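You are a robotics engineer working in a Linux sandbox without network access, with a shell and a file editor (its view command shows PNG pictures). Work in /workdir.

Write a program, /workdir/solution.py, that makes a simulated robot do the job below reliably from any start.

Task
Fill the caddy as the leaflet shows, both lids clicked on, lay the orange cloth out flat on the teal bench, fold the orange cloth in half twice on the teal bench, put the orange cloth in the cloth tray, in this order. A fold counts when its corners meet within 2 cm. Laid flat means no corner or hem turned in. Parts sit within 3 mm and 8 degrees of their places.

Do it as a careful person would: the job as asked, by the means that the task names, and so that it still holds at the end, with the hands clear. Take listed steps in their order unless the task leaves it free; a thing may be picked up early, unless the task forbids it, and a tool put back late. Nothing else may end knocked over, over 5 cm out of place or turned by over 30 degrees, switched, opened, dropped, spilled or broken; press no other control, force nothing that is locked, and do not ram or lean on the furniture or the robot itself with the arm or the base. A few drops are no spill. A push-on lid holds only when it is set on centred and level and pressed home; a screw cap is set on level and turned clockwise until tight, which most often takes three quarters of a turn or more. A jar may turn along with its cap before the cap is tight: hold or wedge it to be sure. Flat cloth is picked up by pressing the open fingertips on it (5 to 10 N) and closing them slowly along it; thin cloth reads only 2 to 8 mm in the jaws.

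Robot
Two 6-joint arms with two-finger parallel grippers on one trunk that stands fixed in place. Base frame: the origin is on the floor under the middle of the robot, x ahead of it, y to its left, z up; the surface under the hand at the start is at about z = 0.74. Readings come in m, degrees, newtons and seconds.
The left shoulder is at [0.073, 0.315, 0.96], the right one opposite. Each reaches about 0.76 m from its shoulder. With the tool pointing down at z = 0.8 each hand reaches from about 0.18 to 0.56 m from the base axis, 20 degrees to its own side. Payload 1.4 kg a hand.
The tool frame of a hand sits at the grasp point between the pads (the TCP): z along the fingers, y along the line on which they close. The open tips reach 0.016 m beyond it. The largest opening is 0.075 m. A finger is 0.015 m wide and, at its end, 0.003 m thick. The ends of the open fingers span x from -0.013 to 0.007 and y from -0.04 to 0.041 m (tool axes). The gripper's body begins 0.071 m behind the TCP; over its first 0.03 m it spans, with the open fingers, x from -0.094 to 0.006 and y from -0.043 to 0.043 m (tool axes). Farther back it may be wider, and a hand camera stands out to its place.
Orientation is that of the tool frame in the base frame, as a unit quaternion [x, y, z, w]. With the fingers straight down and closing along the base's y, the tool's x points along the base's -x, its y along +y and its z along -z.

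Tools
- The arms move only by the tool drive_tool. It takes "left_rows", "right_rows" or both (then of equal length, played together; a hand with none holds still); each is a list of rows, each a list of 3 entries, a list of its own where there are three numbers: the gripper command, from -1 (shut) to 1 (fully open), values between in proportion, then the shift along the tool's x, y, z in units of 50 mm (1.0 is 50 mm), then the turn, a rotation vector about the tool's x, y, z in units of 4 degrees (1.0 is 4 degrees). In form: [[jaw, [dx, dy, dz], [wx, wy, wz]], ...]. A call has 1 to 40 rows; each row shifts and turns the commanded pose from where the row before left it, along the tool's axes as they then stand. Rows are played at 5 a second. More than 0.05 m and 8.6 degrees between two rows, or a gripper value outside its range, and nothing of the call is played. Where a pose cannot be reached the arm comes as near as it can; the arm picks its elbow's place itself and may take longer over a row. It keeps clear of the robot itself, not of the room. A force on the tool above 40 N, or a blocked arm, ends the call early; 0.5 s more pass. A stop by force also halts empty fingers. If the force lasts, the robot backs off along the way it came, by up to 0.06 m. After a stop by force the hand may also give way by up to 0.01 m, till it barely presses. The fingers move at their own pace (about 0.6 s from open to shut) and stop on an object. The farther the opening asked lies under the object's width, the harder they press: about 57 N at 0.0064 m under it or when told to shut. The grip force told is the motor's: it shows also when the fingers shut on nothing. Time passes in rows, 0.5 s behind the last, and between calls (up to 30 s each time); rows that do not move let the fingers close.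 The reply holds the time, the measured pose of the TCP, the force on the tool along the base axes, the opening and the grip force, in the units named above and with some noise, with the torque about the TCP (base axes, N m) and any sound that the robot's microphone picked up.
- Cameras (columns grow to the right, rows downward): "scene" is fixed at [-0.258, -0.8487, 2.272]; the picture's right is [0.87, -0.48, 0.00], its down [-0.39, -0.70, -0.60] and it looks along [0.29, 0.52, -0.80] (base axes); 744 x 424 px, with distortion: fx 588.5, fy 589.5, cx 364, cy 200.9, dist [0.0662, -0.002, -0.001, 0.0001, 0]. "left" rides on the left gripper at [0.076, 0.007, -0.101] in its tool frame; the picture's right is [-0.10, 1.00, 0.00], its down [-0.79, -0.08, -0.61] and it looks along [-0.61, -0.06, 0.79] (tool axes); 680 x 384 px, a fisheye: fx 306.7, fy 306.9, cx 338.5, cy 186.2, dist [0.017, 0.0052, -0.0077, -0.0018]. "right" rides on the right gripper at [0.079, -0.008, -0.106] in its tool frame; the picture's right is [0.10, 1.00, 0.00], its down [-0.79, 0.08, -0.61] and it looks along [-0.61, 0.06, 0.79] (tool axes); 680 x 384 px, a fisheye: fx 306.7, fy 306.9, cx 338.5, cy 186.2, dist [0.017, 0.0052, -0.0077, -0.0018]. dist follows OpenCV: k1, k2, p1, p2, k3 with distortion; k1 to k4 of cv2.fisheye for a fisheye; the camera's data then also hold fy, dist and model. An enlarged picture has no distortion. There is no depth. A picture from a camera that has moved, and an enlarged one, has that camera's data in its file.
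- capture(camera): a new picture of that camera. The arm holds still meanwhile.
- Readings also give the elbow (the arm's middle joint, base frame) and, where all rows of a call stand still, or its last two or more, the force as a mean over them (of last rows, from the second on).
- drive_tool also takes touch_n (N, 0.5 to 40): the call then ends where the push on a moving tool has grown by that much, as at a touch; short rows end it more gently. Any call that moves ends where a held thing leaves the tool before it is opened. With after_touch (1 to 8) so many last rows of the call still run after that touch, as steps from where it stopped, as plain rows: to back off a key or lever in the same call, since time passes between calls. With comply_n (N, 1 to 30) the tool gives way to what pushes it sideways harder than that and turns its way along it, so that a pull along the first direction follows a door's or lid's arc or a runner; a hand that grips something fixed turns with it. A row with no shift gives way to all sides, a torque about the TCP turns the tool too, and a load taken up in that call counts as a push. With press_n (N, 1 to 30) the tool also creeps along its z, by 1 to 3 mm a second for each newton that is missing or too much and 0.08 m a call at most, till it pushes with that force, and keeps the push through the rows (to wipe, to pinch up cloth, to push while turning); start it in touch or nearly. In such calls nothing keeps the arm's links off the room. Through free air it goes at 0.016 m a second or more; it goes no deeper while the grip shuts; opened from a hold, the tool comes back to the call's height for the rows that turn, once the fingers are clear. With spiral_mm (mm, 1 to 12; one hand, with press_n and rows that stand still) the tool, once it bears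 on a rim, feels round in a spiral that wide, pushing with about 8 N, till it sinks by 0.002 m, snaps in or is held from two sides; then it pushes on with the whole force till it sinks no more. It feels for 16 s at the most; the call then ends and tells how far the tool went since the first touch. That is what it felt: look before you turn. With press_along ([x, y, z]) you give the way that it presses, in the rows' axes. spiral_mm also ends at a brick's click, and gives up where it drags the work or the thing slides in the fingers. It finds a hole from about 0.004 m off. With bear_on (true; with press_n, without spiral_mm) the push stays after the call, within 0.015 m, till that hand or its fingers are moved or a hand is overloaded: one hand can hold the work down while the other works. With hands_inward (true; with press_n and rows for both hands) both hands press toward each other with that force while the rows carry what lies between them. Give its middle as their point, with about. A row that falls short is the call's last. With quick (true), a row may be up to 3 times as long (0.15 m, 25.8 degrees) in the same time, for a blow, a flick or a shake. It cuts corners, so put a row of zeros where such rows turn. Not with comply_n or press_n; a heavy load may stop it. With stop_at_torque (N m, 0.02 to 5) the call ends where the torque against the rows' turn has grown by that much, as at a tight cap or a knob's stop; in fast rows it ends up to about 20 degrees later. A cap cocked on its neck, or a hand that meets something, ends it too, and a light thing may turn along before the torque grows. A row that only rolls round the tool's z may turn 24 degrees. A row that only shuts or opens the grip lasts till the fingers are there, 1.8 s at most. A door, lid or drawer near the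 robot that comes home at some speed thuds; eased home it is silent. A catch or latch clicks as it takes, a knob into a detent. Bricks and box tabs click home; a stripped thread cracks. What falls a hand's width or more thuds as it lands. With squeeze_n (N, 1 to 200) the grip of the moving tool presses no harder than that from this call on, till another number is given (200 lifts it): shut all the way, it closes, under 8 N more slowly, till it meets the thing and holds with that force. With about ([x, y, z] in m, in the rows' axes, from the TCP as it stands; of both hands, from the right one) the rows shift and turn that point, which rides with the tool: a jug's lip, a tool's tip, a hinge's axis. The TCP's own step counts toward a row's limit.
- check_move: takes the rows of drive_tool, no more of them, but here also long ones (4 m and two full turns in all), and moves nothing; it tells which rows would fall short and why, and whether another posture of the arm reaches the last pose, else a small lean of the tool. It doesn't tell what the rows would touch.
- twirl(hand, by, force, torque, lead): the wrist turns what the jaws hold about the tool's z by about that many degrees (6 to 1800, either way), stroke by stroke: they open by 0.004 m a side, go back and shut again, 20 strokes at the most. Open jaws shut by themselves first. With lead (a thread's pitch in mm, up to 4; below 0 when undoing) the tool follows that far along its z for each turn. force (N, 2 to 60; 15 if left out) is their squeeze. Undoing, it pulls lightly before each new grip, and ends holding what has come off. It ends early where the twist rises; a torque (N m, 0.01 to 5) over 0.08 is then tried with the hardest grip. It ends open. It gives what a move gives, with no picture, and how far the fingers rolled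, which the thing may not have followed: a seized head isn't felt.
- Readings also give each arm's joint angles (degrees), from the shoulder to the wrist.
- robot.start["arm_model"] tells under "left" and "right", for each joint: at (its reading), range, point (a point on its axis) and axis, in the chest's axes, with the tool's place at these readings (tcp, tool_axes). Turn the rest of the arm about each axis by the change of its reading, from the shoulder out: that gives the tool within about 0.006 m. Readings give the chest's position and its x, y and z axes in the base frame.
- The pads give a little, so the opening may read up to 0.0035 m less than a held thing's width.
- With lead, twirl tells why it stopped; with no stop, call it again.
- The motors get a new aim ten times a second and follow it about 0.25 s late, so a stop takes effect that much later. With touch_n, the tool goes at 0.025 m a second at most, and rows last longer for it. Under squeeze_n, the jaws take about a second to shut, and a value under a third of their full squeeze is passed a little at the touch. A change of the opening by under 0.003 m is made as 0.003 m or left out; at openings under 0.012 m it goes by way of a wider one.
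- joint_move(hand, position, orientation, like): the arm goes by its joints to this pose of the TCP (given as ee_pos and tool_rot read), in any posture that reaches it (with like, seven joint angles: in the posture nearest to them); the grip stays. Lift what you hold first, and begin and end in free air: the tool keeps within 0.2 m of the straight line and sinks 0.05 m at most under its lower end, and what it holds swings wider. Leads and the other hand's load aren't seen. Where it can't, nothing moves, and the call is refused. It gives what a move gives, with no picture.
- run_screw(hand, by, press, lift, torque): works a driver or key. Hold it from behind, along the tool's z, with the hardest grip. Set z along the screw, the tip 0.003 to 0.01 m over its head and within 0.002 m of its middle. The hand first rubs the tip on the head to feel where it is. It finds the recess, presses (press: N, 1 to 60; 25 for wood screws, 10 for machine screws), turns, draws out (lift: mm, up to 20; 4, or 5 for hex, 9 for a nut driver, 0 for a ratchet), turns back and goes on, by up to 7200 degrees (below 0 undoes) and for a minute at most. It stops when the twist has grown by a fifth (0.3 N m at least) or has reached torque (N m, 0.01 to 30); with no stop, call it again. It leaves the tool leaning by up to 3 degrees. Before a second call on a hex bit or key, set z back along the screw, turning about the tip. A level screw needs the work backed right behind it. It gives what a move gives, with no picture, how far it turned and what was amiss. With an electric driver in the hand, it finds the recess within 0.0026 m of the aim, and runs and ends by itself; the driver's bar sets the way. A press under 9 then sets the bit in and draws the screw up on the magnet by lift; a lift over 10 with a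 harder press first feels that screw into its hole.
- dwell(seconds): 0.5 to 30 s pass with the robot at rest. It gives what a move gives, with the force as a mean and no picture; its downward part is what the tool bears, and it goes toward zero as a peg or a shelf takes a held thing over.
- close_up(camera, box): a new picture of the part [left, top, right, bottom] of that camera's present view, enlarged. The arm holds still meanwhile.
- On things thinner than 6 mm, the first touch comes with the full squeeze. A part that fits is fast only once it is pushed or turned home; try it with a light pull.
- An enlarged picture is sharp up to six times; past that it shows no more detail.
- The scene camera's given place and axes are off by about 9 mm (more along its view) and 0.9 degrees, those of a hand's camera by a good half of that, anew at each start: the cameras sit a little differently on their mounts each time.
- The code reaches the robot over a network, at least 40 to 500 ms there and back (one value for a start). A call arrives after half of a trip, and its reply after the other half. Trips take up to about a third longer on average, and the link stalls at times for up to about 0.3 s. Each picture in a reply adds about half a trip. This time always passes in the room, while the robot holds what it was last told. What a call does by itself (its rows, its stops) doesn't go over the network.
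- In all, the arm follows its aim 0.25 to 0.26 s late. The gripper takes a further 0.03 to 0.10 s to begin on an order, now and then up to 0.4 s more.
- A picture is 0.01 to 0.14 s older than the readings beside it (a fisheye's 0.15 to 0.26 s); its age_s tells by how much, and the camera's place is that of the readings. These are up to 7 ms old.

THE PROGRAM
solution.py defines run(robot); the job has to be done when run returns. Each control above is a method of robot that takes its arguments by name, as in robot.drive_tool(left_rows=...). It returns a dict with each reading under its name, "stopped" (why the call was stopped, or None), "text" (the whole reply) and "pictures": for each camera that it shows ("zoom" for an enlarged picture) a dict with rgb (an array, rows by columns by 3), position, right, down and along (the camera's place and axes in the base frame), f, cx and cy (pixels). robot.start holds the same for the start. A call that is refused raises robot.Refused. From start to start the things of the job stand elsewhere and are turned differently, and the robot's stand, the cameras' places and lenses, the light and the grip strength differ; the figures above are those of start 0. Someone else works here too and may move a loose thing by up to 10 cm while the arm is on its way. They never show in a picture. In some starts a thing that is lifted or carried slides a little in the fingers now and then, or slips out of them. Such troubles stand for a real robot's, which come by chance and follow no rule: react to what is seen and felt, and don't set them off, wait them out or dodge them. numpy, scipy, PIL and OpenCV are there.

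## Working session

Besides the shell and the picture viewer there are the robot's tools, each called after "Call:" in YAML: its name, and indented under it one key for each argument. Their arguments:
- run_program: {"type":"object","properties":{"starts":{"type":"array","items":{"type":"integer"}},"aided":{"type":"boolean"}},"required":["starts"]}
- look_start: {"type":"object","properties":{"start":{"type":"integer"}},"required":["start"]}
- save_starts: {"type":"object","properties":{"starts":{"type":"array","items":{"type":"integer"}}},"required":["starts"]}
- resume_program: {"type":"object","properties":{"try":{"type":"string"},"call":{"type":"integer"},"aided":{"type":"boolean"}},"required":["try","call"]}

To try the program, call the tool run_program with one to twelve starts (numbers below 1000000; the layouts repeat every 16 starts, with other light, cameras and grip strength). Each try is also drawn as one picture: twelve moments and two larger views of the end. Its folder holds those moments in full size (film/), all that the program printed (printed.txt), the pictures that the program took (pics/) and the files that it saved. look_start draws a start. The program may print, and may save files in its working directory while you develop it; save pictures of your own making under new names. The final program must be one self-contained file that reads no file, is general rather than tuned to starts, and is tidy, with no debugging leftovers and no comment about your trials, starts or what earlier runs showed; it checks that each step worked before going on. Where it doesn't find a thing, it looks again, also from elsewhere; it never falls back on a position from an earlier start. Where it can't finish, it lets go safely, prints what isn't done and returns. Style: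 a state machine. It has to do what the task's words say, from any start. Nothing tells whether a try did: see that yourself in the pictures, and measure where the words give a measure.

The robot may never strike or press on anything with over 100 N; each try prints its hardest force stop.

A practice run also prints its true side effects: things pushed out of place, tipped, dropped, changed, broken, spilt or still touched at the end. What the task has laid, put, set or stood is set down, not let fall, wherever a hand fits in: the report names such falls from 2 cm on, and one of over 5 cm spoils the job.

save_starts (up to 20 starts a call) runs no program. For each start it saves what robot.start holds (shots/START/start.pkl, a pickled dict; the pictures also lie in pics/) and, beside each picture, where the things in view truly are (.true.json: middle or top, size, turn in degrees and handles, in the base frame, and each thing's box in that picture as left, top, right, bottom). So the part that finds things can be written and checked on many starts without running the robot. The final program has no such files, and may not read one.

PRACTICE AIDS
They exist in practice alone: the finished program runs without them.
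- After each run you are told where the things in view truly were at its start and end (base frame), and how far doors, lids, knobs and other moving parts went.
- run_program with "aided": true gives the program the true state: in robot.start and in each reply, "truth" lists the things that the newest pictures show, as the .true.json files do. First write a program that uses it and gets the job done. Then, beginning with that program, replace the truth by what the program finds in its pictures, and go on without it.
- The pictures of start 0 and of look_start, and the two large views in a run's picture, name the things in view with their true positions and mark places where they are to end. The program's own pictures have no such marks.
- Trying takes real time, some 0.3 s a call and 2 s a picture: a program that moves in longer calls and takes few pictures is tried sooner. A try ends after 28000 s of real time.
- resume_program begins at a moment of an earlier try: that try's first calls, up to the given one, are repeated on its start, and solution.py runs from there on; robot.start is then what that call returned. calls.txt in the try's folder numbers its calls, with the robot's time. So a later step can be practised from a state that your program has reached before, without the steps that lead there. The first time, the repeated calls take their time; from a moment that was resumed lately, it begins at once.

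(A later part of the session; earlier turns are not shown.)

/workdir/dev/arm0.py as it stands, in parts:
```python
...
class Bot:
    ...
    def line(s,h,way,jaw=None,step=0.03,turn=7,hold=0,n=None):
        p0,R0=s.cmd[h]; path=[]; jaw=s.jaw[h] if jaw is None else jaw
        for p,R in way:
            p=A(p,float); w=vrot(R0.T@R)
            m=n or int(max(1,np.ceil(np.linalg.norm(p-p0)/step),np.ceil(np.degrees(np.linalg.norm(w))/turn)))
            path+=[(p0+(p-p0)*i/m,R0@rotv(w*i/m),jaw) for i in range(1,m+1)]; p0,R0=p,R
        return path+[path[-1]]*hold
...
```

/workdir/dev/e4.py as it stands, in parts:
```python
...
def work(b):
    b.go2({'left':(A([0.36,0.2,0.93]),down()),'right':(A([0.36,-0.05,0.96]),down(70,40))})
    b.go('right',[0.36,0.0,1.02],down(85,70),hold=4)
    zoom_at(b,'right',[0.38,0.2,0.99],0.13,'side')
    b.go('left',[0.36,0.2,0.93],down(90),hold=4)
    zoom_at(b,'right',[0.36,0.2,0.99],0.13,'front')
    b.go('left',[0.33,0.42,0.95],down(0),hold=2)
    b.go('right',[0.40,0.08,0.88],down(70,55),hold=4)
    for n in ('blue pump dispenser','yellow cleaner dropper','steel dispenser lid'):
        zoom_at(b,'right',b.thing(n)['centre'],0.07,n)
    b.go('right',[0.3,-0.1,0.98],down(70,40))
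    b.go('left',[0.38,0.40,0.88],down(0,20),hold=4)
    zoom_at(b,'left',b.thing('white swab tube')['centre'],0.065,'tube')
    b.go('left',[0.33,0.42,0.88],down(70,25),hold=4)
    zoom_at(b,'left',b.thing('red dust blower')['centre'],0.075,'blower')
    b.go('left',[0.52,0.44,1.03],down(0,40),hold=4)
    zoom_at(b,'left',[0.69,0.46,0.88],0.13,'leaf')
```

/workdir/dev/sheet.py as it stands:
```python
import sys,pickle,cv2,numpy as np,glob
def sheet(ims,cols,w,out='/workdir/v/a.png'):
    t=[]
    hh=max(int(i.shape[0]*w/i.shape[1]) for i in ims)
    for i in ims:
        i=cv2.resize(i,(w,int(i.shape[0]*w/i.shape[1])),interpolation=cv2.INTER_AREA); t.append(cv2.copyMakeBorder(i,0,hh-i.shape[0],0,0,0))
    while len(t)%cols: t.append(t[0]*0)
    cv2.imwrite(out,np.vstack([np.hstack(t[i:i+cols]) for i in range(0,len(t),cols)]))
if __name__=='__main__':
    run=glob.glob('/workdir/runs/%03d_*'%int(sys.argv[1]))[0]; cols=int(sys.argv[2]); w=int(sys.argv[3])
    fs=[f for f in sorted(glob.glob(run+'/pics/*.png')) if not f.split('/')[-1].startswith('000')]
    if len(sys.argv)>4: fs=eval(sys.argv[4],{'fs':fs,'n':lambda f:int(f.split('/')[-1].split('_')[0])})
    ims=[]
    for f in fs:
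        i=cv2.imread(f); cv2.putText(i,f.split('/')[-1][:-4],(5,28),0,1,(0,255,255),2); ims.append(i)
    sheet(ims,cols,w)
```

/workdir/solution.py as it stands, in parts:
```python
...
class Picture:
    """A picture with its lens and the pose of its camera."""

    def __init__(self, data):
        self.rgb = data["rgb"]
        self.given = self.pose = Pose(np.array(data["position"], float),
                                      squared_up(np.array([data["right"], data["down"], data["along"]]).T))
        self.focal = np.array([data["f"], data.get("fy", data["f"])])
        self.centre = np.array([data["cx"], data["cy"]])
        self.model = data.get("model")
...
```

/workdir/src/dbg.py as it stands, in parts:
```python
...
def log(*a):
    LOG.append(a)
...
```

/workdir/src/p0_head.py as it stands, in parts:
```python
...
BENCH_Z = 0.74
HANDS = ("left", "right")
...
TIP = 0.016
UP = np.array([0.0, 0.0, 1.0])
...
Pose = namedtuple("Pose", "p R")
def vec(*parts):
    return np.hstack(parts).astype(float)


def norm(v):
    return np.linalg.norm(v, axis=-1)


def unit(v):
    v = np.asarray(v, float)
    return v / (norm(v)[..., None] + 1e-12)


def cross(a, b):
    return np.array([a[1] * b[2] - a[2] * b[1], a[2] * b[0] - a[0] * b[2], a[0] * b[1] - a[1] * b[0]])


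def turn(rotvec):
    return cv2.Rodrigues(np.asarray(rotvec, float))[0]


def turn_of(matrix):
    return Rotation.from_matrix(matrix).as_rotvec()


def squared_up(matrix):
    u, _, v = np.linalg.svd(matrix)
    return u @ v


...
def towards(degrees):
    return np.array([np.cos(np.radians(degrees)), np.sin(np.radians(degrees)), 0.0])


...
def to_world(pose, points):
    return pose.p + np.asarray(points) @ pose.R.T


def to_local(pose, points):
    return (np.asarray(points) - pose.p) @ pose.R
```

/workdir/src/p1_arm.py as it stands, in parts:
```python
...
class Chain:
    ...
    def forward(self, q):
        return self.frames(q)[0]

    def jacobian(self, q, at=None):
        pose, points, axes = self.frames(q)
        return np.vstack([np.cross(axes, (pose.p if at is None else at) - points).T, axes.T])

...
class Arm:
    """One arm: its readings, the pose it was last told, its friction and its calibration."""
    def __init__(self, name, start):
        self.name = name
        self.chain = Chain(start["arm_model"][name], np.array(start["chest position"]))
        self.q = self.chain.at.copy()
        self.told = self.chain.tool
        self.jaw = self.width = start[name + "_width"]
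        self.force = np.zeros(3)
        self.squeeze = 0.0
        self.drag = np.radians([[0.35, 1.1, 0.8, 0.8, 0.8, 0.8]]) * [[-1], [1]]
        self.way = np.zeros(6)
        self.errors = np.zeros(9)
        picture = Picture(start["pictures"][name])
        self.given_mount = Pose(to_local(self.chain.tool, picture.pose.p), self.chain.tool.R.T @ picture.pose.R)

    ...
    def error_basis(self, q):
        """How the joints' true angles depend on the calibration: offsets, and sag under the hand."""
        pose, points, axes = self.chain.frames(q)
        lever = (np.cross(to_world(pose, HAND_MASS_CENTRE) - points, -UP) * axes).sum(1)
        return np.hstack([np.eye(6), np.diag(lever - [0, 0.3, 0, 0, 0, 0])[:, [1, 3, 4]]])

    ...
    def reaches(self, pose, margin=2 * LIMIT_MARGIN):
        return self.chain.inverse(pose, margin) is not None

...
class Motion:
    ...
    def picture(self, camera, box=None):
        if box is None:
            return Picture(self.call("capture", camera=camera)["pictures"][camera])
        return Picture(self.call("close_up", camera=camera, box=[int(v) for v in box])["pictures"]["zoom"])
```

View /workdir/v/a.png

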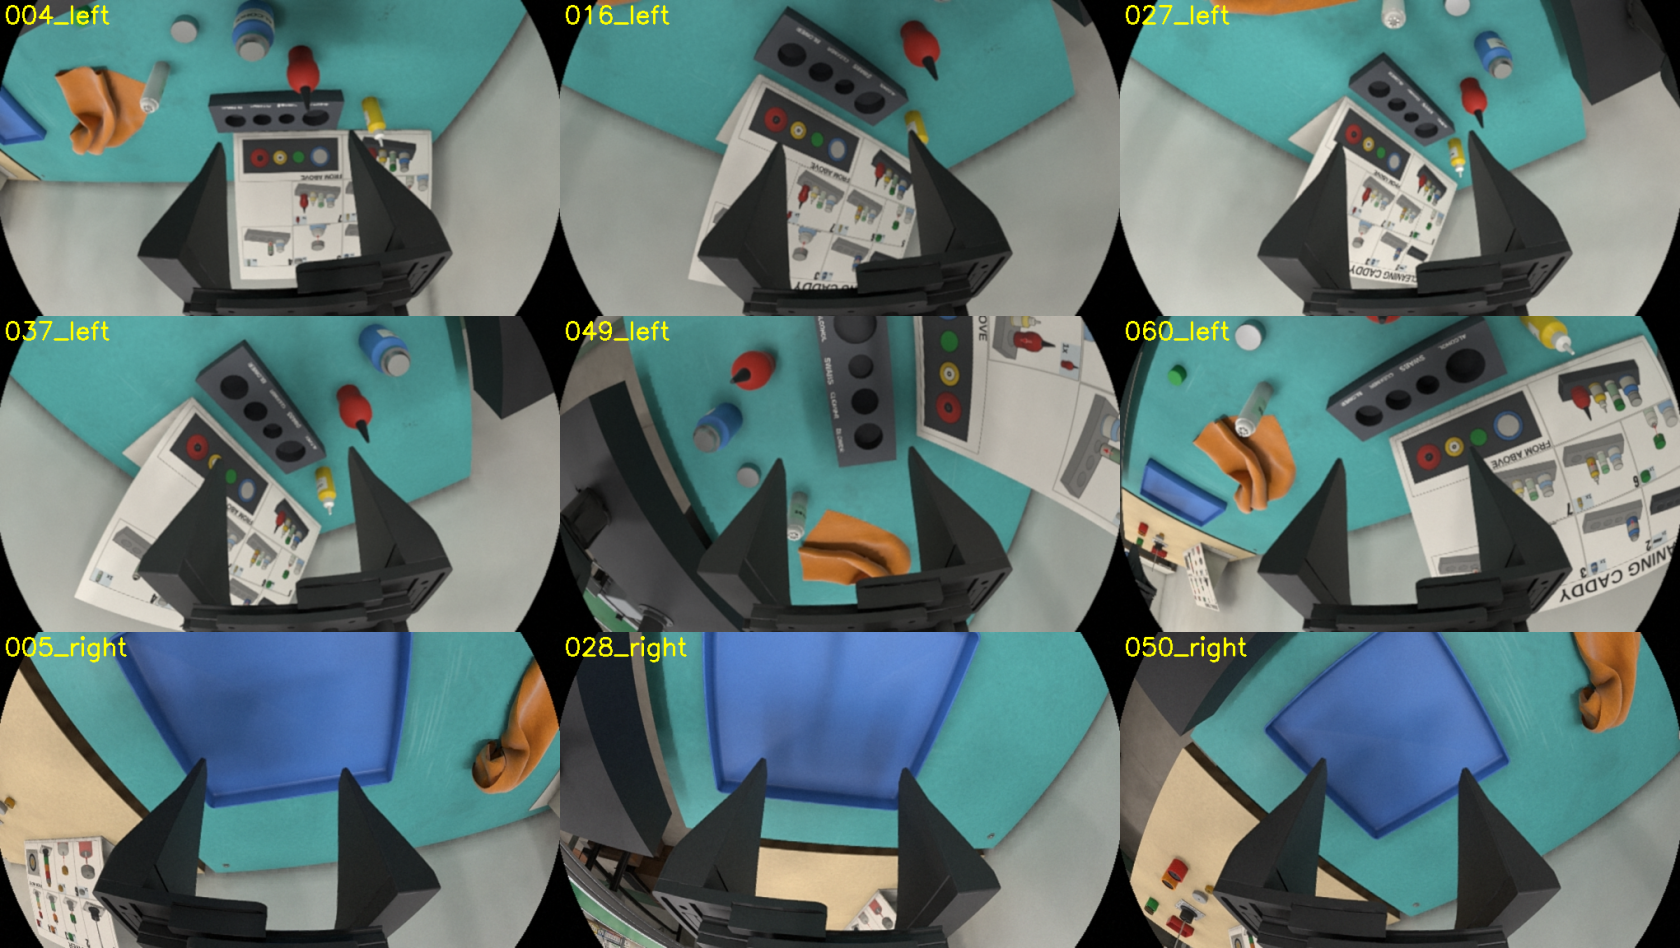

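```bash
cd /workdir; cat > src/p2_picture.py <<'E'


# ------------------------------------------------------------------ pictures

HUES = {"red": (-12, 14), "orange": (17, 39), "yellow": (42, 68), "green": (100, 150),
        "teal": (155, 194), "blue": (200, 235)}
Outline = namedtuple("Outline", "points tangents inward")
Edges = namedtuple("Edges", "points misses slopes tried")


class Picture:
    """A picture with its lens and the pose of its camera."""

    def __init__(self, data):
        self.rgb = data["rgb"]
        self.pose = Pose(np.array(data["position"], float),
                         squared_up(np.array([data["right"], data["down"], data["along"]]).T))
        self.focal = np.array([data["f"], data.get("fy", data["f"])])
        self.centre = np.array([data["cx"], data["cy"]])
        self.fisheye = data.get("model") == "fisheye"
        self.dist = np.array(data.get("dist", np.zeros(4)), float)
        self.size = np.array(self.rgb.shape[1::-1])
        self.zoom = self.focal[0] / 307
        self.smooth = cv2.GaussianBlur(self.rgb.astype(np.float32), (0, 0), 0.7)
        self.hue, self.saturation, self.value = cv2.split(cv2.cvtColor(self.smooth / 255, cv2.COLOR_RGB2HSV))
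        self.clear = np.zeros(self.rgb.shape[:2], np.uint8)
        self.clear[2:-2, 2:-2] = 1
        if self.fisheye:
            rows, columns = np.indices(self.clear.shape)
            self.clear[np.hypot(columns - self.centre[0], rows - self.centre[1]) > 1.06 * self.focal[0]] = 0

    def _bend(self, square):
        k = self.dist
        square = np.minimum(square, 2.1)
        return 1 + square * (k[0] + square * (k[1] + square * (k[2] + square * k[3])))

    def project(self, points):
        local = to_local(self.pose, points)
        flat, depth = local[..., :2], local[..., 2:]
        if self.fisheye:
            off = norm(flat)[..., None] + 1e-12
            angle = np.arctan2(off, depth)
            return flat / off * angle * self._bend(angle ** 2) * self.focal + self.centre
        return flat / np.maximum(depth, 1e-3) * self.focal + self.centre

    def rays(self, pixels):
        flat = (np.asarray(pixels, float) - self.centre) / self.focal
        if not self.fisheye:
            return unit(np.concatenate([flat, np.ones_like(flat[..., :1])], -1)) @ self.pose.R.T
        angle = off = norm(flat)[..., None] + 1e-12
        for _ in range(5):
            angle = off / self._bend(angle ** 2)
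        return np.concatenate([flat / off * np.sin(angle), np.cos(angle)], -1) @ self.pose.R.T

    def on_plane(self, pixels, z):
        rays = self.rays(pixels)
        return self.pose.p + rays * (z - self.pose.p[2]) / np.minimum(rays[..., 2:], -1e-3)

    def colour(self, name):
        """The mask of one colour."""
        if name == "dark":
            return (self.value < 0.42) & (self.saturation < 0.33)
        if name == "pale":
            return (self.value > 0.4) & (self.saturation < 0.25)
        low, high = HUES[name]
        floor = {"teal": 0.28, "orange": 0.55, "yellow": 0.5, "red": 0.45}.get(name, 0.38)
        return ((self.hue - low) % 360 < high - low) & (self.saturation > floor) & (self.value > 0.12)

    def mix(self, *weights):
        return self.smooth @ np.float32(weights)

    @staticmethod
    def read(image, pixels, outside=0.0):
        """An image's values at an array of pixels."""
        pixels = np.asarray(pixels, np.float32)
        grid = pixels if pixels.ndim == 3 else pixels.reshape(-1, 1, 2)
        values = cv2.remap(image.astype(np.float32), grid, None, cv2.INTER_LINEAR,
                           borderMode=cv2.BORDER_CONSTANT, borderValue=[outside] * 3)
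        return values.reshape(pixels.shape[:-1] + image.shape[2:])

    def shape(self, points):
        """The mask of the convex body that these points span."""
        mask = np.zeros_like(self.clear)
        points = points[to_local(self.pose, points)[:, 2] > (-0.02 if self.fisheye else 0.005)]
        if len(points) > 2:
            pixels = np.rint(self.project(points).clip(-20000, 20000)).astype(np.int32)
            cv2.fillConvexPoly(mask, cv2.convexHull(pixels), 1)
        return mask

    def hide(self, points):
        self.clear[self.shape(points) > 0] = 0

    def edges(self, image, outline, reach, floor):
        """Find where an image rises on the way out across an outline; any change counts in a colour image."""
        points, tangents, inward = outline
        at = self.project(points)
        along = unit(self.project(points + tangents * 1e-4) - at)
        out = along[:, ::-1] * [1, -1]
        out *= -np.sign(((self.project(points + inward * 1e-4) - at) * out).sum(1))[:, None]
        seen = np.all([self.read(self.clear, at + out * side) > 0.99 for side in (-2, 2)], 0) if len(at) else []
        if not np.any(seen):
            return Edges(np.zeros((0, 3)), np.zeros(0), np.zeros((0, 3)), 0)
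        points, at, along, out = points[seen], at[seen], along[seen], out[seen]
        steps = np.arange(-reach - 3, reach + 3.01, 0.5)
        lines = at[:, None] + out[:, None] * steps[:, None]
        profile = sum(self.read(image, lines + along[:, None] * side) for side in (-1.5, 0, 1.5)) / 3
        rise = gaussian_filter1d(profile, 1.4, axis=1, order=1) * 2
        rise = (norm(rise) if rise.ndim == 3 else rise) * (self.read(self.clear, lines) > 0.99)
        peaks = (rise >= np.roll(rise, 1, 1)) & (rise >= np.roll(rise, -1, 1)) & (np.abs(steps) <= reach)
        best = (rise * peaks * np.exp(-0.5 * (steps / reach) ** 2)).argmax(1).clip(1, len(steps) - 2)
        rows = np.arange(len(at))
        before, peak, after = (rise[rows, best + k] for k in (-1, 0, 1))
        found = peaks[rows, best] & (peak > floor) & (before != 0) & (after != 0)
        offset = steps[best] + 0.25 * (before - after) / np.minimum(before - 2 * peak + after, -1e-9)
        slopes = np.stack([((self.project(points + axis * 1e-5) - at) * out).sum(1) for axis in np.eye(3)], 1) / 1e-5
        return Edges(points[found], -offset[found], slopes[found], len(at))


def joined(outlines):
    return Outline(*map(np.vstack, zip(*outlines)))


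def placed(pose, outline):
    return Outline(to_world(pose, outline.points), outline.tangents @ pose.R.T, outline.inward @ pose.R.T)


def segment(a, b, inward, spacing, spare=0.002):
    length = norm(b - a)
    parts = np.linspace(spare, length - spare, max(int(length / spacing), 2))[:, None] / length
    return Outline(a + (b - a) * parts, np.tile(unit(b - a), (len(parts), 1)), np.tile(inward, (len(parts), 1)))


def circle(centre, radius, count=32):
    angles = np.arange(count) * 2 * np.pi / count
    out = np.column_stack([np.cos(angles), np.sin(angles), np.zeros(count)])
    return Outline(centre + radius * out, np.cross(UP, out), -out)


def block(low, high, count=2):
    """A lattice of points that fills a box."""
    return np.array(list(itertools.product(*np.linspace(low, high, count).T)))


def finger_points(opening, margin=0.0, count=5):
    """Points on each of the two fingers, in tool axes."""
    tip = block([-0.013 - margin, -margin, TIP + margin], [0.007 + margin, 0.004 + margin, TIP + margin], 3)
    root = block([-0.094 - margin, -margin, -0.071], [0.007 + margin, 0.024 + margin, -0.071], 3)
    points = np.vstack([tip + (root - tip) * part for part in np.linspace(0, 1, count)]) + [0, opening / 2, 0]
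    return points, points * [1, -1, 1]


def robust_step(misses, slopes, offset, information, scale, noise):
    """The change of parameters that best cancels the misses, given a prior; and the information after it."""
    step = np.zeros(len(offset))
    for widen in (4, 2, 1, 1, 1):
        weights = 1 / (1 + ((misses + slopes @ step) / (scale * widen)) ** 2) ** 2 / noise ** 2
        total = slopes.T @ (weights[:, None] * slopes) + information
        step = -np.linalg.solve(total, slopes.T @ (weights * misses) + information @ offset)
    return step, total


class Plan:
    """A grid over the bench, on which pictures are seen from above."""

    def __init__(self, low, high, cell):
        self.low, self.cell = np.array(low), cell
        self.xy = np.stack(np.meshgrid(*(np.arange(a, b, cell) for a, b in zip(low, high)), indexing="ij"), -1)

    def pixels(self, picture, z):
        return picture.project(np.dstack([self.xy, np.full(self.xy.shape[:2], z)]))

    def view(self, picture, image, z):
        return picture.read(image * picture.clear, self.pixels(picture, z))

    def index(self, points):
        return (np.asarray(points)[..., :2] - self.low) / self.cell

    def place(self, index):
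        return self.low + np.asarray(index) * self.cell
E
cat > src/p3_survey.py <<'E'


# ---------------------------------------------------- calibration and fixtures

Fixture = namedtuple("Fixture", "index half height colour contrast holes")
HOLES = {"dispenser": (0.0039, 0.0643, 0.0223), "tube": (0.0039, 0.0164, 0.0133),
         "dropper": (0.0039, -0.0236, 0.0153), "blower": (0.0039, -0.0676, 0.0174)}
FIXTURES = {"caddy": Fixture(30, (0.037, 0.105), 0.026, "dark", (-0.5, 1.0, 0.0), list(HOLES.values())),
            "tray": Fixture(33, (0.1175, 0.1175), 0.025, "blue", (-0.3, 1.0, -0.8), [])}
ARM_SPREAD = vec([0.005] * 3, np.radians([0.4] * 3), np.radians([1.3] * 6), np.radians([8, 8, 8]))
PICTURE_SPREAD = vec([0.0008] * 3, np.radians([0.15] * 3))
FIXTURE_SPREAD = vec(0.02, 0.02, 0.2)
BENCH = Plan((0.1, -0.75), (0.9, 0.9), 0.004)


def box_outline(fixture, eye):
    """The silhouette of a fixture, in its own axes, as seen from a point."""
    corners = [vec(a * fixture.half[0], b * fixture.half[1], 0) for a, b in ((1, 1), (-1, 1), (-1, -1), (1, -1))]
    outward = [towards(angle) for angle in (90, 180, 270, 0)]
    facing = [(eye - corner) @ out > 0 for corner, out in zip(corners, outward)]
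    top, spare, parts = UP * fixture.height, 0.003 if fixture.holes else 0.015, []
    for i, corner in enumerate(corners):
        lift, inward = (0, UP) if facing[i] else (top, -outward[i])
        parts.append(segment(corner + lift, corners[(i + 1) % 4] + lift, inward, 0.005, spare))
        if fixture.holes and facing[i] != facing[i - 1]:
            parts.append(segment(corner, corner + top, -outward[i - 1 if facing[i] else i], 0.005))
    return joined(parts)


class Survey:
    """Joint estimate of how the arms and their cameras truly sit and of where caddy and tray stand.

    For each arm the state holds the camera's shift and turn on its mount and the errors of the joints;
    for each fixture it holds x, y and yaw.
    """

    def __init__(self, arms):
        self.first = {arm: 15 * i for i, arm in enumerate(arms)}
        self.state = np.zeros(36)
        self.spread = np.diag(vec(ARM_SPREAD, ARM_SPREAD, FIXTURE_SPREAD, FIXTURE_SPREAD) ** 2)
        self.known = set()

    def pose_of(self, name, state=None):
        x, y, yaw = (self.state if state is None else state)[FIXTURES[name].index:][:3]
        return Pose(vec(x, y, BENCH_Z), turn(UP * yaw))

    def loosen(self, name, share):
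        """Allow for a fixture having been nudged."""
        part = slice(FIXTURES[name].index, FIXTURES[name].index + 3)
        self.spread[part, part] += np.diag((FIXTURE_SPREAD * share) ** 2)

    def _aim(self, picture, state):
        """Give a picture the poses of its tool and its camera; the last six values are its own error."""
        arm, own = picture.arm, state[self.first[picture.arm]:][:15]
        tool = arm.chain.forward(picture.q + arm.error_basis(picture.q) @ own[6:])
        picture.tool = Pose(tool.p + state[36:39], turn(state[39:42]) @ tool.R)
        picture.pose = Pose(to_world(picture.tool, picture.mount.p + own[:3]),
                            picture.tool.R @ turn(own[3:6]) @ picture.mount.R)

    def adopt(self, picture, arm):
        """Pose a fresh picture by the calibration and mask the gripper in it."""
        read = arm.chain.forward(arm.q)
        picture.arm, picture.q = arm, arm.q
        picture.mount = Pose(to_local(read, picture.pose.p), read.R.T @ picture.pose.R)
        self._aim(picture, vec(self.state, np.zeros(6)))
        picture.unmasked = picture.clear.copy()
        doubt = 2 * np.sqrt(np.diag(self.spread)[self.first[arm]:][:3].mean())
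        for points in finger_points(arm.width, 0.002 + doubt, 8):
            picture.hide(to_world(picture.tool, points))
        picture.hide(to_world(picture.tool, block([-0.1, -0.065, -0.13], [0.007, 0.065, -0.058 + doubt], 6)))
        return picture

    def _slopes(self, picture, edges, name, state):
        """How the edges' misses depend on the state."""
        arm, first, g = picture.arm, self.first[picture.arm], edges.slopes
        slopes = np.zeros((len(g), 42))
        swivel = np.cross(edges.points - picture.pose.p, g)
        slopes[:, first:first + 6] = -np.hstack([g @ picture.tool.R, swivel @ picture.tool.R])
        if name is not None:
            twist = -np.hstack([g, np.cross(edges.points - picture.tool.p, g)])
            slopes[:, first + 6:first + 15] = twist @ arm.chain.jacobian(picture.q) @ arm.error_basis(picture.q)
            slopes[:, 36:] = twist
            index = FIXTURES[name].index
            slopes[:, index:index + 2] = g[:, :2]
            slopes[:, index + 2] = np.cross(edges.points - self.pose_of(name, state).p, g)[:, 2]
        return slopes

    def _prior(self):
        information = np.zeros((42, 42))
        information[:36, :36] = np.linalg.inv(self.spread)
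        information[36:, 36:] = np.diag(PICTURE_SPREAD ** -2)
        return vec(self.state, np.zeros(6)), information

    def _accept(self, picture, state, information):
        self.state, self.spread = state[:36], np.linalg.inv(information)[:36, :36]
        self._aim(picture, state)
        for arm, first in self.first.items():
            arm.errors = self.state[first + 6:first + 15]

    def _match(self, picture, name):
        """Where a fixture's footprint matches a picture best, as x, y and yaw."""
        fixture = FIXTURES[name]
        inside = picture.colour(fixture.colour).astype(np.float32)
        body, teal = (BENCH.view(picture, image, BENCH_Z + fixture.height / 2)
                      for image in (inside, picture.colour("teal")))
        size = int((np.hypot(*fixture.half) + 0.04) / BENCH.cell)
        grid = np.moveaxis(np.indices((2 * size + 1,) * 2) - size, 0, -1) * BENCH.cell
        best = (-np.inf, None)
        for yaw in np.radians(np.arange(-90, 90, 3) if fixture.holes else np.arange(-45, 45, 3)):
            beyond = (np.abs(grid @ turn(UP * yaw)[:2, :2]) - fixture.half).max(-1)
            core, rim = np.float32(beyond < 0), np.float32((beyond > 0.004) & (beyond < 0.03))
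            core, rim = core / core.sum(), rim / rim.sum()
            score = (cv2.filter2D(body, -1, core - rim, borderType=cv2.BORDER_CONSTANT)
                     + cv2.filter2D(teal, -1, 0.7 * rim - core, borderType=cv2.BORDER_CONSTANT))
            cell = np.unravel_index(score.argmax(), score.shape)
            if score[cell] > best[0]:
                best = score[cell], vec(BENCH.place(cell), yaw)
        return best[1] if best[0] > 0.6 else None

    def _fit(self, picture, name, mean, information, start, reaches):
        """Fit the state to a fixture's edges; gives the share of the edges that agree, state and information."""
        fixture, state = FIXTURES[name], start.copy()
        contrast, green = picture.mix(*fixture.contrast), picture.mix(0, 1, 0)
        for reach in reaches:
            self._aim(picture, state)
            pose = self.pose_of(name, state)
            outline = box_outline(fixture, to_local(pose, picture.pose.p))
            found = [picture.edges(contrast, placed(pose, outline), reach * picture.zoom, 1.5)]
            if fixture.holes and reach < 6:
                rims = joined([circle(vec(x, y, fixture.height), radius) for x, y, radius in fixture.holes])
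                found.append(picture.edges(green, placed(pose, rims), reach * picture.zoom, 1.0))
            misses = np.hstack([edges.misses for edges in found]) / picture.zoom
            slopes = np.vstack([self._slopes(picture, edges, name, state) for edges in found]) / picture.zoom
            step, total = robust_step(misses, slopes, state - mean, information, reach / 3, 0.25 * reach)
            state += step
        agree = np.sum(np.abs(misses + slopes @ step) < 0.6)
        return agree / max(sum(edges.tried for edges in found), 110), state, total

    def observe(self, picture, name, search=True):
        """Refine the state by a fixture that a picture shows. False if it was not made out."""
        index, fits = FIXTURES[name].index, []
        part, wide = slice(index, index + 3), (9, 7, 5, 4, 3, 2, 1.5, 1.5)
        before = picture.tool, picture.pose
        if name in self.known:
            mean, information = self._prior()
            fits.append(self._fit(picture, name, mean, information, mean, wide))
        picture.tool, picture.pose = before
        guess = self._match(picture, name) if search and not (fits and fits[0][0] > 0.6) else None
        for half_turns in () if guess is None else (0, 1) if FIXTURES[name].holes else (0,):
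            place = guess + [0, 0, half_turns * np.pi]
            if name in self.known:
                period = 2 * np.pi if FIXTURES[name].holes else np.pi / 2
                place[2] += period * np.round((self.state[index + 2] - place[2]) / period)
            fits.append(self._refit(picture, name, part, place, wide))
        share, state, information = max(fits, key=lambda fit: fit[0], default=(0, None, None))
        picture.tool, picture.pose = before
        if share > 0.45:
            self._accept(picture, state, information)
            self.known.add(name)
        return share > 0.45

    def _refit(self, picture, name, part, place, reaches):
        """Fit from a place found anew: as the calibration's error if that explains it, else as a move."""
        mean, information = self._prior()
        free_mean, free = mean.copy(), self.spread.copy()
        free_mean[part], free[part, :], free[:, part] = place, 0, 0
        free[part, part] = np.diag(FIXTURE_SPREAD ** 2)
        free_information = information.copy()
        free_information[:36, :36] = np.linalg.inv(free)
        fit = self._fit(picture, name, free_mean, free_information, free_mean, reaches)
        if name not in self.known:
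            return fit
        seen = fit[2] - free_information
        state = fit[1] - np.linalg.solve(seen + information, information @ (fit[1] - mean)
                                         - free_information @ (fit[1] - free_mean))
        if (state - mean) @ information @ (state - mean) > 40:
            return fit
        return self._fit(picture, name, mean, information, state, reaches[2:])
E
cat > dev/lib.py <<'E'
import glob,pickle,sys,time
for f in sorted(glob.glob('/workdir/src/p[0-9]_*.py')): exec(compile(open(f).read(),f,'exec'))
np.set_printoptions(precision=2,suppress=True,linewidth=190)
from sheet import sheet
def tr(T,name): return [t for t in T if t['name']==name][-1]
def bgr(p,k=1): return cv2.resize(p.rgb[...,::-1],None,fx=k,fy=k,interpolation=cv2.INTER_CUBIC)
def dots(im,px,c=(0,255,0),k=1,r=1):
    for u in px:
        if np.abs(u).max()<1e4: cv2.circle(im,(int(((u[0]+.5)*k-.5)*8),int(((u[1]+.5)*k-.5)*8)),r*8,c,-1,cv2.LINE_AA,3)
E
cat > dev/s1.py <<'E'
from lib import *
for S in (0,2,9,13):
    LOG=pickle.load(open(f'/workdir/runs/005_start{S}/log.pkl','rb')); st=LOG[0][1]
    arms={h:Arm(h,st) for h in HANDS}; sv=Survey(arms.values()); ims=[]; line=[]
    T=st['truth'] if 'truth' in st else None
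    for e in LOG:
        if e[0]!='pic': continue
        _,tag,cam,pic,rep,T=e
        a=arms[cam]; a.read(rep); p=sv.adopt(Picture(pic),a); t0=time.time()
        pre=p.pose; ok=[]
        for name in (['caddy','tray'] if cam=='left' else ['tray','caddy']):
            ok.append(int(sv.observe(p,name)))
        line.append(f"{cam[0]}{ok[0]}{ok[1]} {norm(p.pose.p-pre.p)*1e3:.1f}/{np.degrees(norm(turn_of(p.pose.R@pre.R.T))):.2f}")
        for t in T:
            if t['name']=='cleaning caddy': C=t['centre']
            if t['name']=='cloth tray' and 'centre' in t: Y=t['centre']
        im=bgr(p); im[p.clear==0]//=2
        for name in sv.known:
            po=sv.pose_of(name); dots(im,p.project(placed(po,box_outline(FIXTURES[name],to_local(po,p.pose.p))).points),(0,0,255))
        ims.append(im)
    print(S,' '.join(line)); print(' caddy',(sv.state[30:32]-C[:2])*1e3,np.degrees(sv.state[32]),'tray',(sv.state[33:35]-Y[:2])*1e3,np.degrees(sv.state[35]),time.time()-t0)
    for f in (0,15): print('  mount',sv.state[f:f+3]*1e3,np.degrees(sv.state[f+3:f+6]),'err',np.degrees(sv.state[f+6:f+15]))
    if S==0: sheet(ims[:12],3,560)
E
cd dev; python3 s1.py
```

```text
0 l00 0.0/0.00 r10 5.7/3.14 l11 19.9/1.22 r10 16.8/2.41 l10 12.6/0.80 r10 10.2/0.52 l11 7.7/0.66 r10 4.5/0.28 l11 1.8/0.14 r11 9.3/1.24 l10 1.0/0.20 r10 5.1/1.09 l10 1.8/0.17 r10 1.4/0.41 l11 1.2/0.29 r10 1.9/0.28 l10 2.7/0.11 r10 3.6/0.59 l10 3.0/0.34 r10 2.9/0.12 l10 1.9/0.23 r10 6.0/0.22 l11 1.6/0.31 r10 1.0/0.29 l10 1.4/0.08 r10 1.8/0.38 l11 2.0/0.10 r11 1.6/0.29 l11 0.9/0.20 r11 1.1/0.36 l10 0.9/0.11 r10 0.5/0.16
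 caddy [-2.84 15.92] 1.5052904484500478 tray [13.94  7.22] 1.305318524592836 0.6410684585571289
  mount [ 11.42   0.79 -11.83] [0.28 0.27 0.05] err [-2.18 -0.76  0.15  0.09  0.11  0.    1.34  7.02  2.85]
  mount [ 2.61 -0.86  4.82] [-0.26 -0.12 -0.32] err [ 1.27 -0.47 -1.28 -1.52 -0.18  1.07  4.5  15.89  7.98]
2 l01 2.3/1.26 r10 10.4/2.17 l11 15.9/0.57 r10 3.1/0.31 l10 4.0/0.41 r10 8.5/1.21 l11 5.2/0.57 r10 2.6/0.40 l11 1.4/0.30 r11 12.2/1.02 l10 2.4/0.38 r10 5.3/0.38 l10 0.7/0.10 r10 5.4/0.49 l10 1.5/0.37 r10 2.6/0.38 l11 6.3/0.60 r10 4.2/0.57 l11 2.2/0.40 r10 2.6/0.75 l11 4.4/1.11 r10 2.0/0.34 l11 2.2/1.41 r10 1.7/0.24 l11 2.4/0.57 r10 2.9/0.38 l10 1.2/0.16 r10 2.9/0.59 l10 0.9/0.31 r10 0.6/0.30 l11 0.9/0.26 r10 1.2/0.27
 caddy [-6.35  2.24] -0.013894484227537791 tray [ -7.78 -10.19] -0.2528854836449444 0.5855672359466553
  mount [ 6.05  4.1  -0.65] [ 0.55 -0.24 -0.07] err [-0.68 -1.1   0.67  0.9  -0.64  0.04  3.69 21.22 -4.92]
  mount [6.6  7.16 1.35] [ 0.12 -0.37 -0.49] err [-1.12  0.24 -1.1   3.03  0.63 -1.36  0.97  7.86  3.95]
9 l11 5.6/3.02 r10 8.7/2.87 l11 17.4/0.96 r10 5.3/0.54 l10 5.7/0.30 r10 4.2/0.33 l11 3.5/0.52 r10 0.8/0.30 l11 3.7/0.69 r10 1.3/0.44 l10 2.3/0.60 r10 1.2/0.14 l10 3.2/0.19 r10 3.5/0.67 l10 1.0/0.28 r10 0.7/0.21 l10 2.3/0.26 r10 1.3/0.21 l10 0.6/0.32 r10 2.0/0.22 l11 4.5/0.75 r10 0.5/0.29 l11 1.5/0.23 r10 0.4/0.25 l11 1.6/0.40 r10 0.2/0.22 l11 0.4/0.36 r10 0.1/0.19 l10 0.6/0.22 r10 0.7/0.64 l11 0.9/0.20 r10 3.7/0.46
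 caddy [8.12 2.89] 0.1633727225865669 tray [11.23 -8.49] -0.038043230424834235 0.6189851760864258
  mount [ 1.39  4.44 -6.4 ] [ 0.36 -0.15 -0.14] err [-1.15  0.77  0.38 -2.39 -2.59 -1.33 -1.81 -1.6  -4.41]
  mount [ 2.85  2.97 -6.5 ] [ 0.19 -0.32 -0.14] err [-2.04 -0.27  0.29 -2.56 -1.38 -2.09  1.25  0.52 -0.53]
13 l11 3.7/2.97 r10 15.8/4.20 l11 4.7/0.79 r10 4.2/1.11 l10 10.2/0.68 r10 2.0/0.52 l10 4.4/0.36 r10 2.4/0.25 l11 5.0/0.36 r10 2.0/0.16 l11 2.9/0.31 r10 4.6/0.66 l10 4.1/0.83 r10 2.6/0.41 l10 2.5/0.13 r10 1.7/0.45 l10 2.0/0.40 r10 1.2/0.30 l10 1.2/0.31 r10 2.8/0.40 l10 1.7/0.26 r10 2.2/0.27 l10 0.9/0.21 r10 2.6/0.22 l10 4.8/0.38 r10 1.2/0.33 l11 0.9/0.34 r10 1.3/0.24 l10 1.0/0.08 r10 2.9/0.38 l11 3.7/0.15 r11 1.5/0.52
 caddy [-2.61 16.06] 1.837476496650725 tray [16.12  2.09] 1.5609846403772298 0.04663848876953125
  mount [ 7.77 -1.15 -0.34] [ 0.32 -0.35 -0.09] err [-2.95  0.03  0.2  -0.18 -0.43  0.76 -1.74  5.24 -9.17]
  mount [-0.49  0.56  3.35] [-0.67 -0.04 -0.05] err [ 0.51 -0.    0.29 -4.31 -0.1  -1.46  0.61  1.68 -4.89]
```

View /workdir/v/a.png

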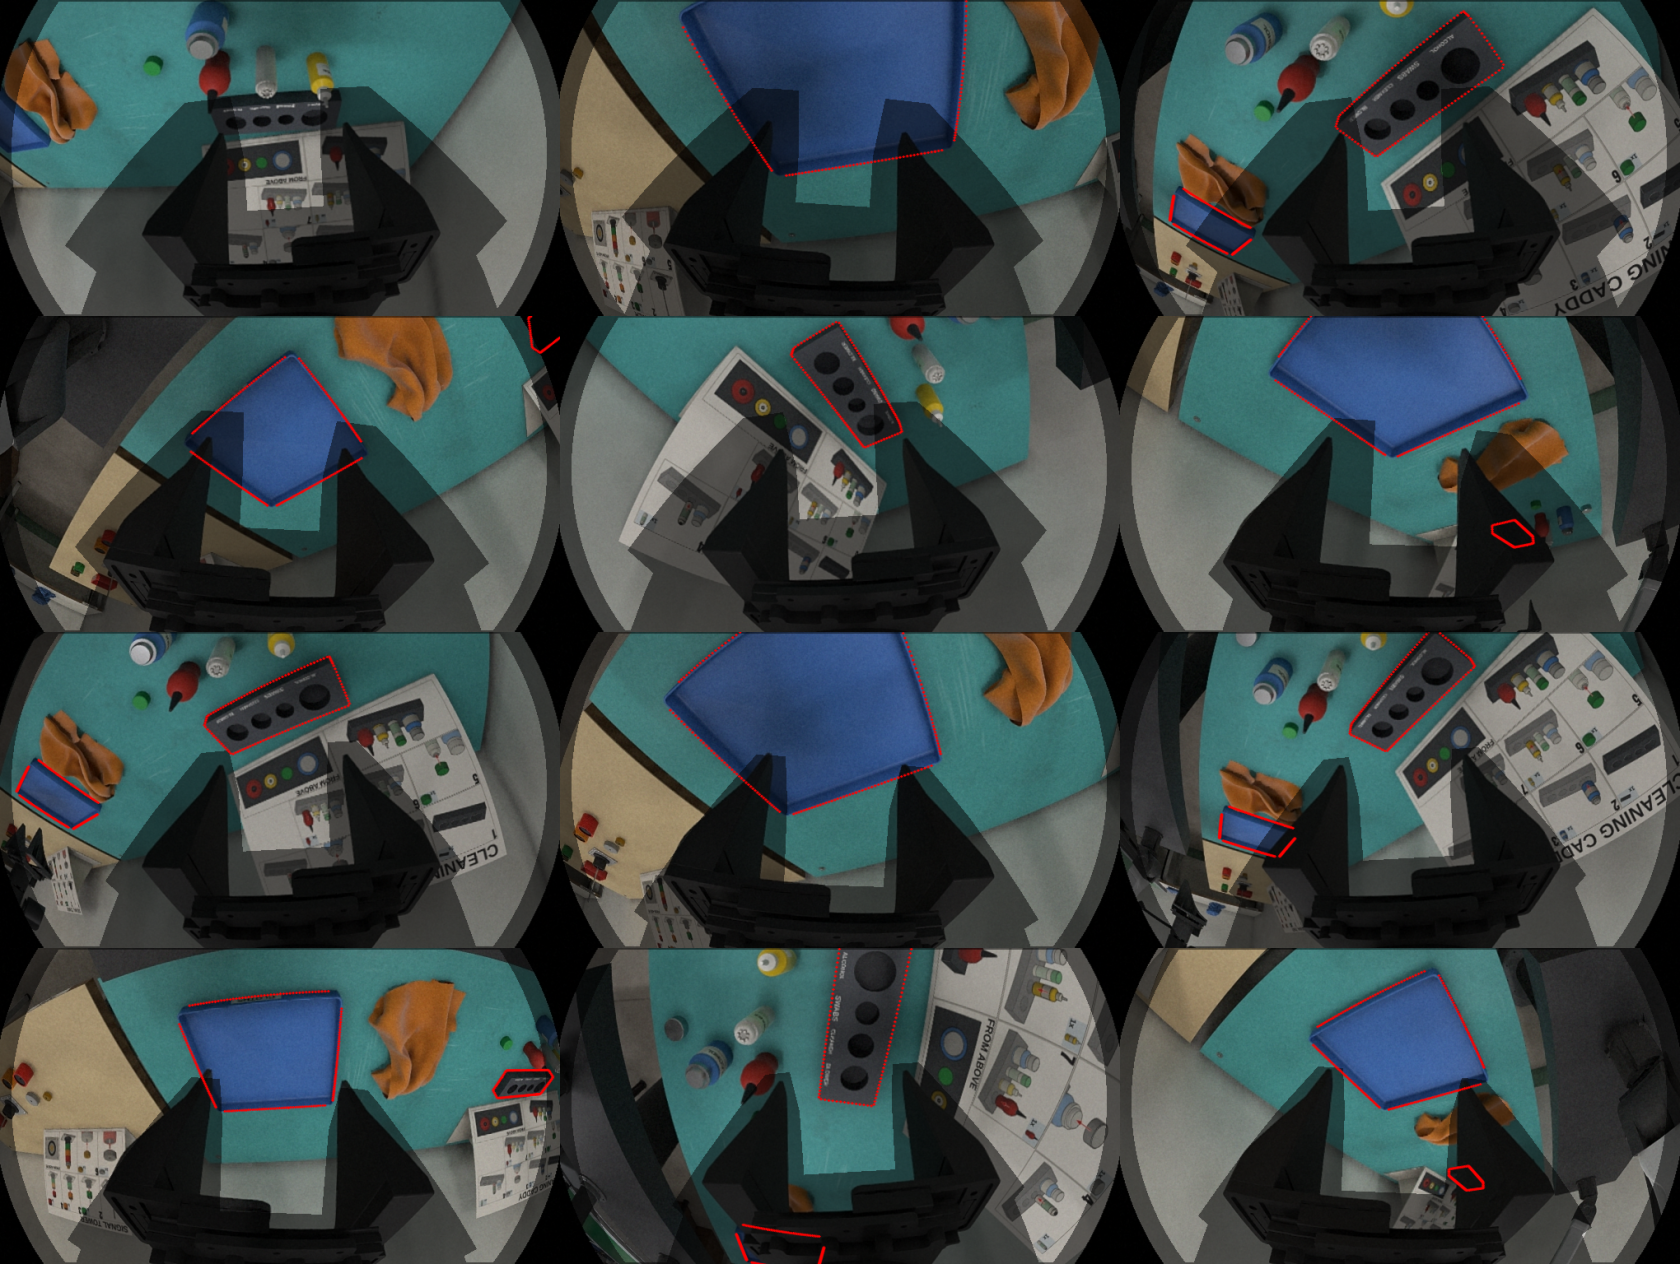

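```bash
cd /workdir/dev; cat > s2.py <<'E'
from lib import *
LOG=pickle.load(open(f'/workdir/runs/005_start2/log.pkl','rb')); st=LOG[0][1]
arms={h:Arm(h,st) for h in HANDS}; sv=Survey(arms.values()); ims=[]
for e in LOG:
    if e[0]!='pic' or e[2]!='right': continue
    _,tag,cam,pic,rep,T=e
    a=arms[cam]; a.read(rep); p=sv.adopt(Picture(pic),a); sv.observe(p,'tray')
    im=bgr(p,3); po=sv.pose_of('tray'); o=placed(po,box_outline(FIXTURES['tray'],to_local(po,p.pose.p)))
    ed=p.edges(p.mix(*FIXTURES['tray'].contrast),o,3,1.5); print(np.round(np.percentile(ed.misses,[10,50,90]),2),end=' ')
    dots(im,p.project(o.points),(0,0,255),3); ims.append(im[:750,300:1700])
sheet([ims[i] for i in (4,5,9,14)],2,900)
E
python3 s2.py
```

```text
[-0.12  0.    0.11] [-0.12  0.01  2.1 ] [-0.94 -0.02  0.2 ] [-0.11 -0.01  0.08] [-0.75  0.01  0.14] [-0.22  0.    0.2 ] [-0.13  0.01  0.11] [-0.1  -0.    0.08] [-0.21 -0.01  0.17] [-0.12 -0.01  0.1 ] [-0.12 -0.01  0.11] [-0.12 -0.01  0.11] [-0.11 -0.02  0.13] [-0.13 -0.03  0.13] [-0.11 -0.    0.12] [-0.11 -0.01  0.09] 
```

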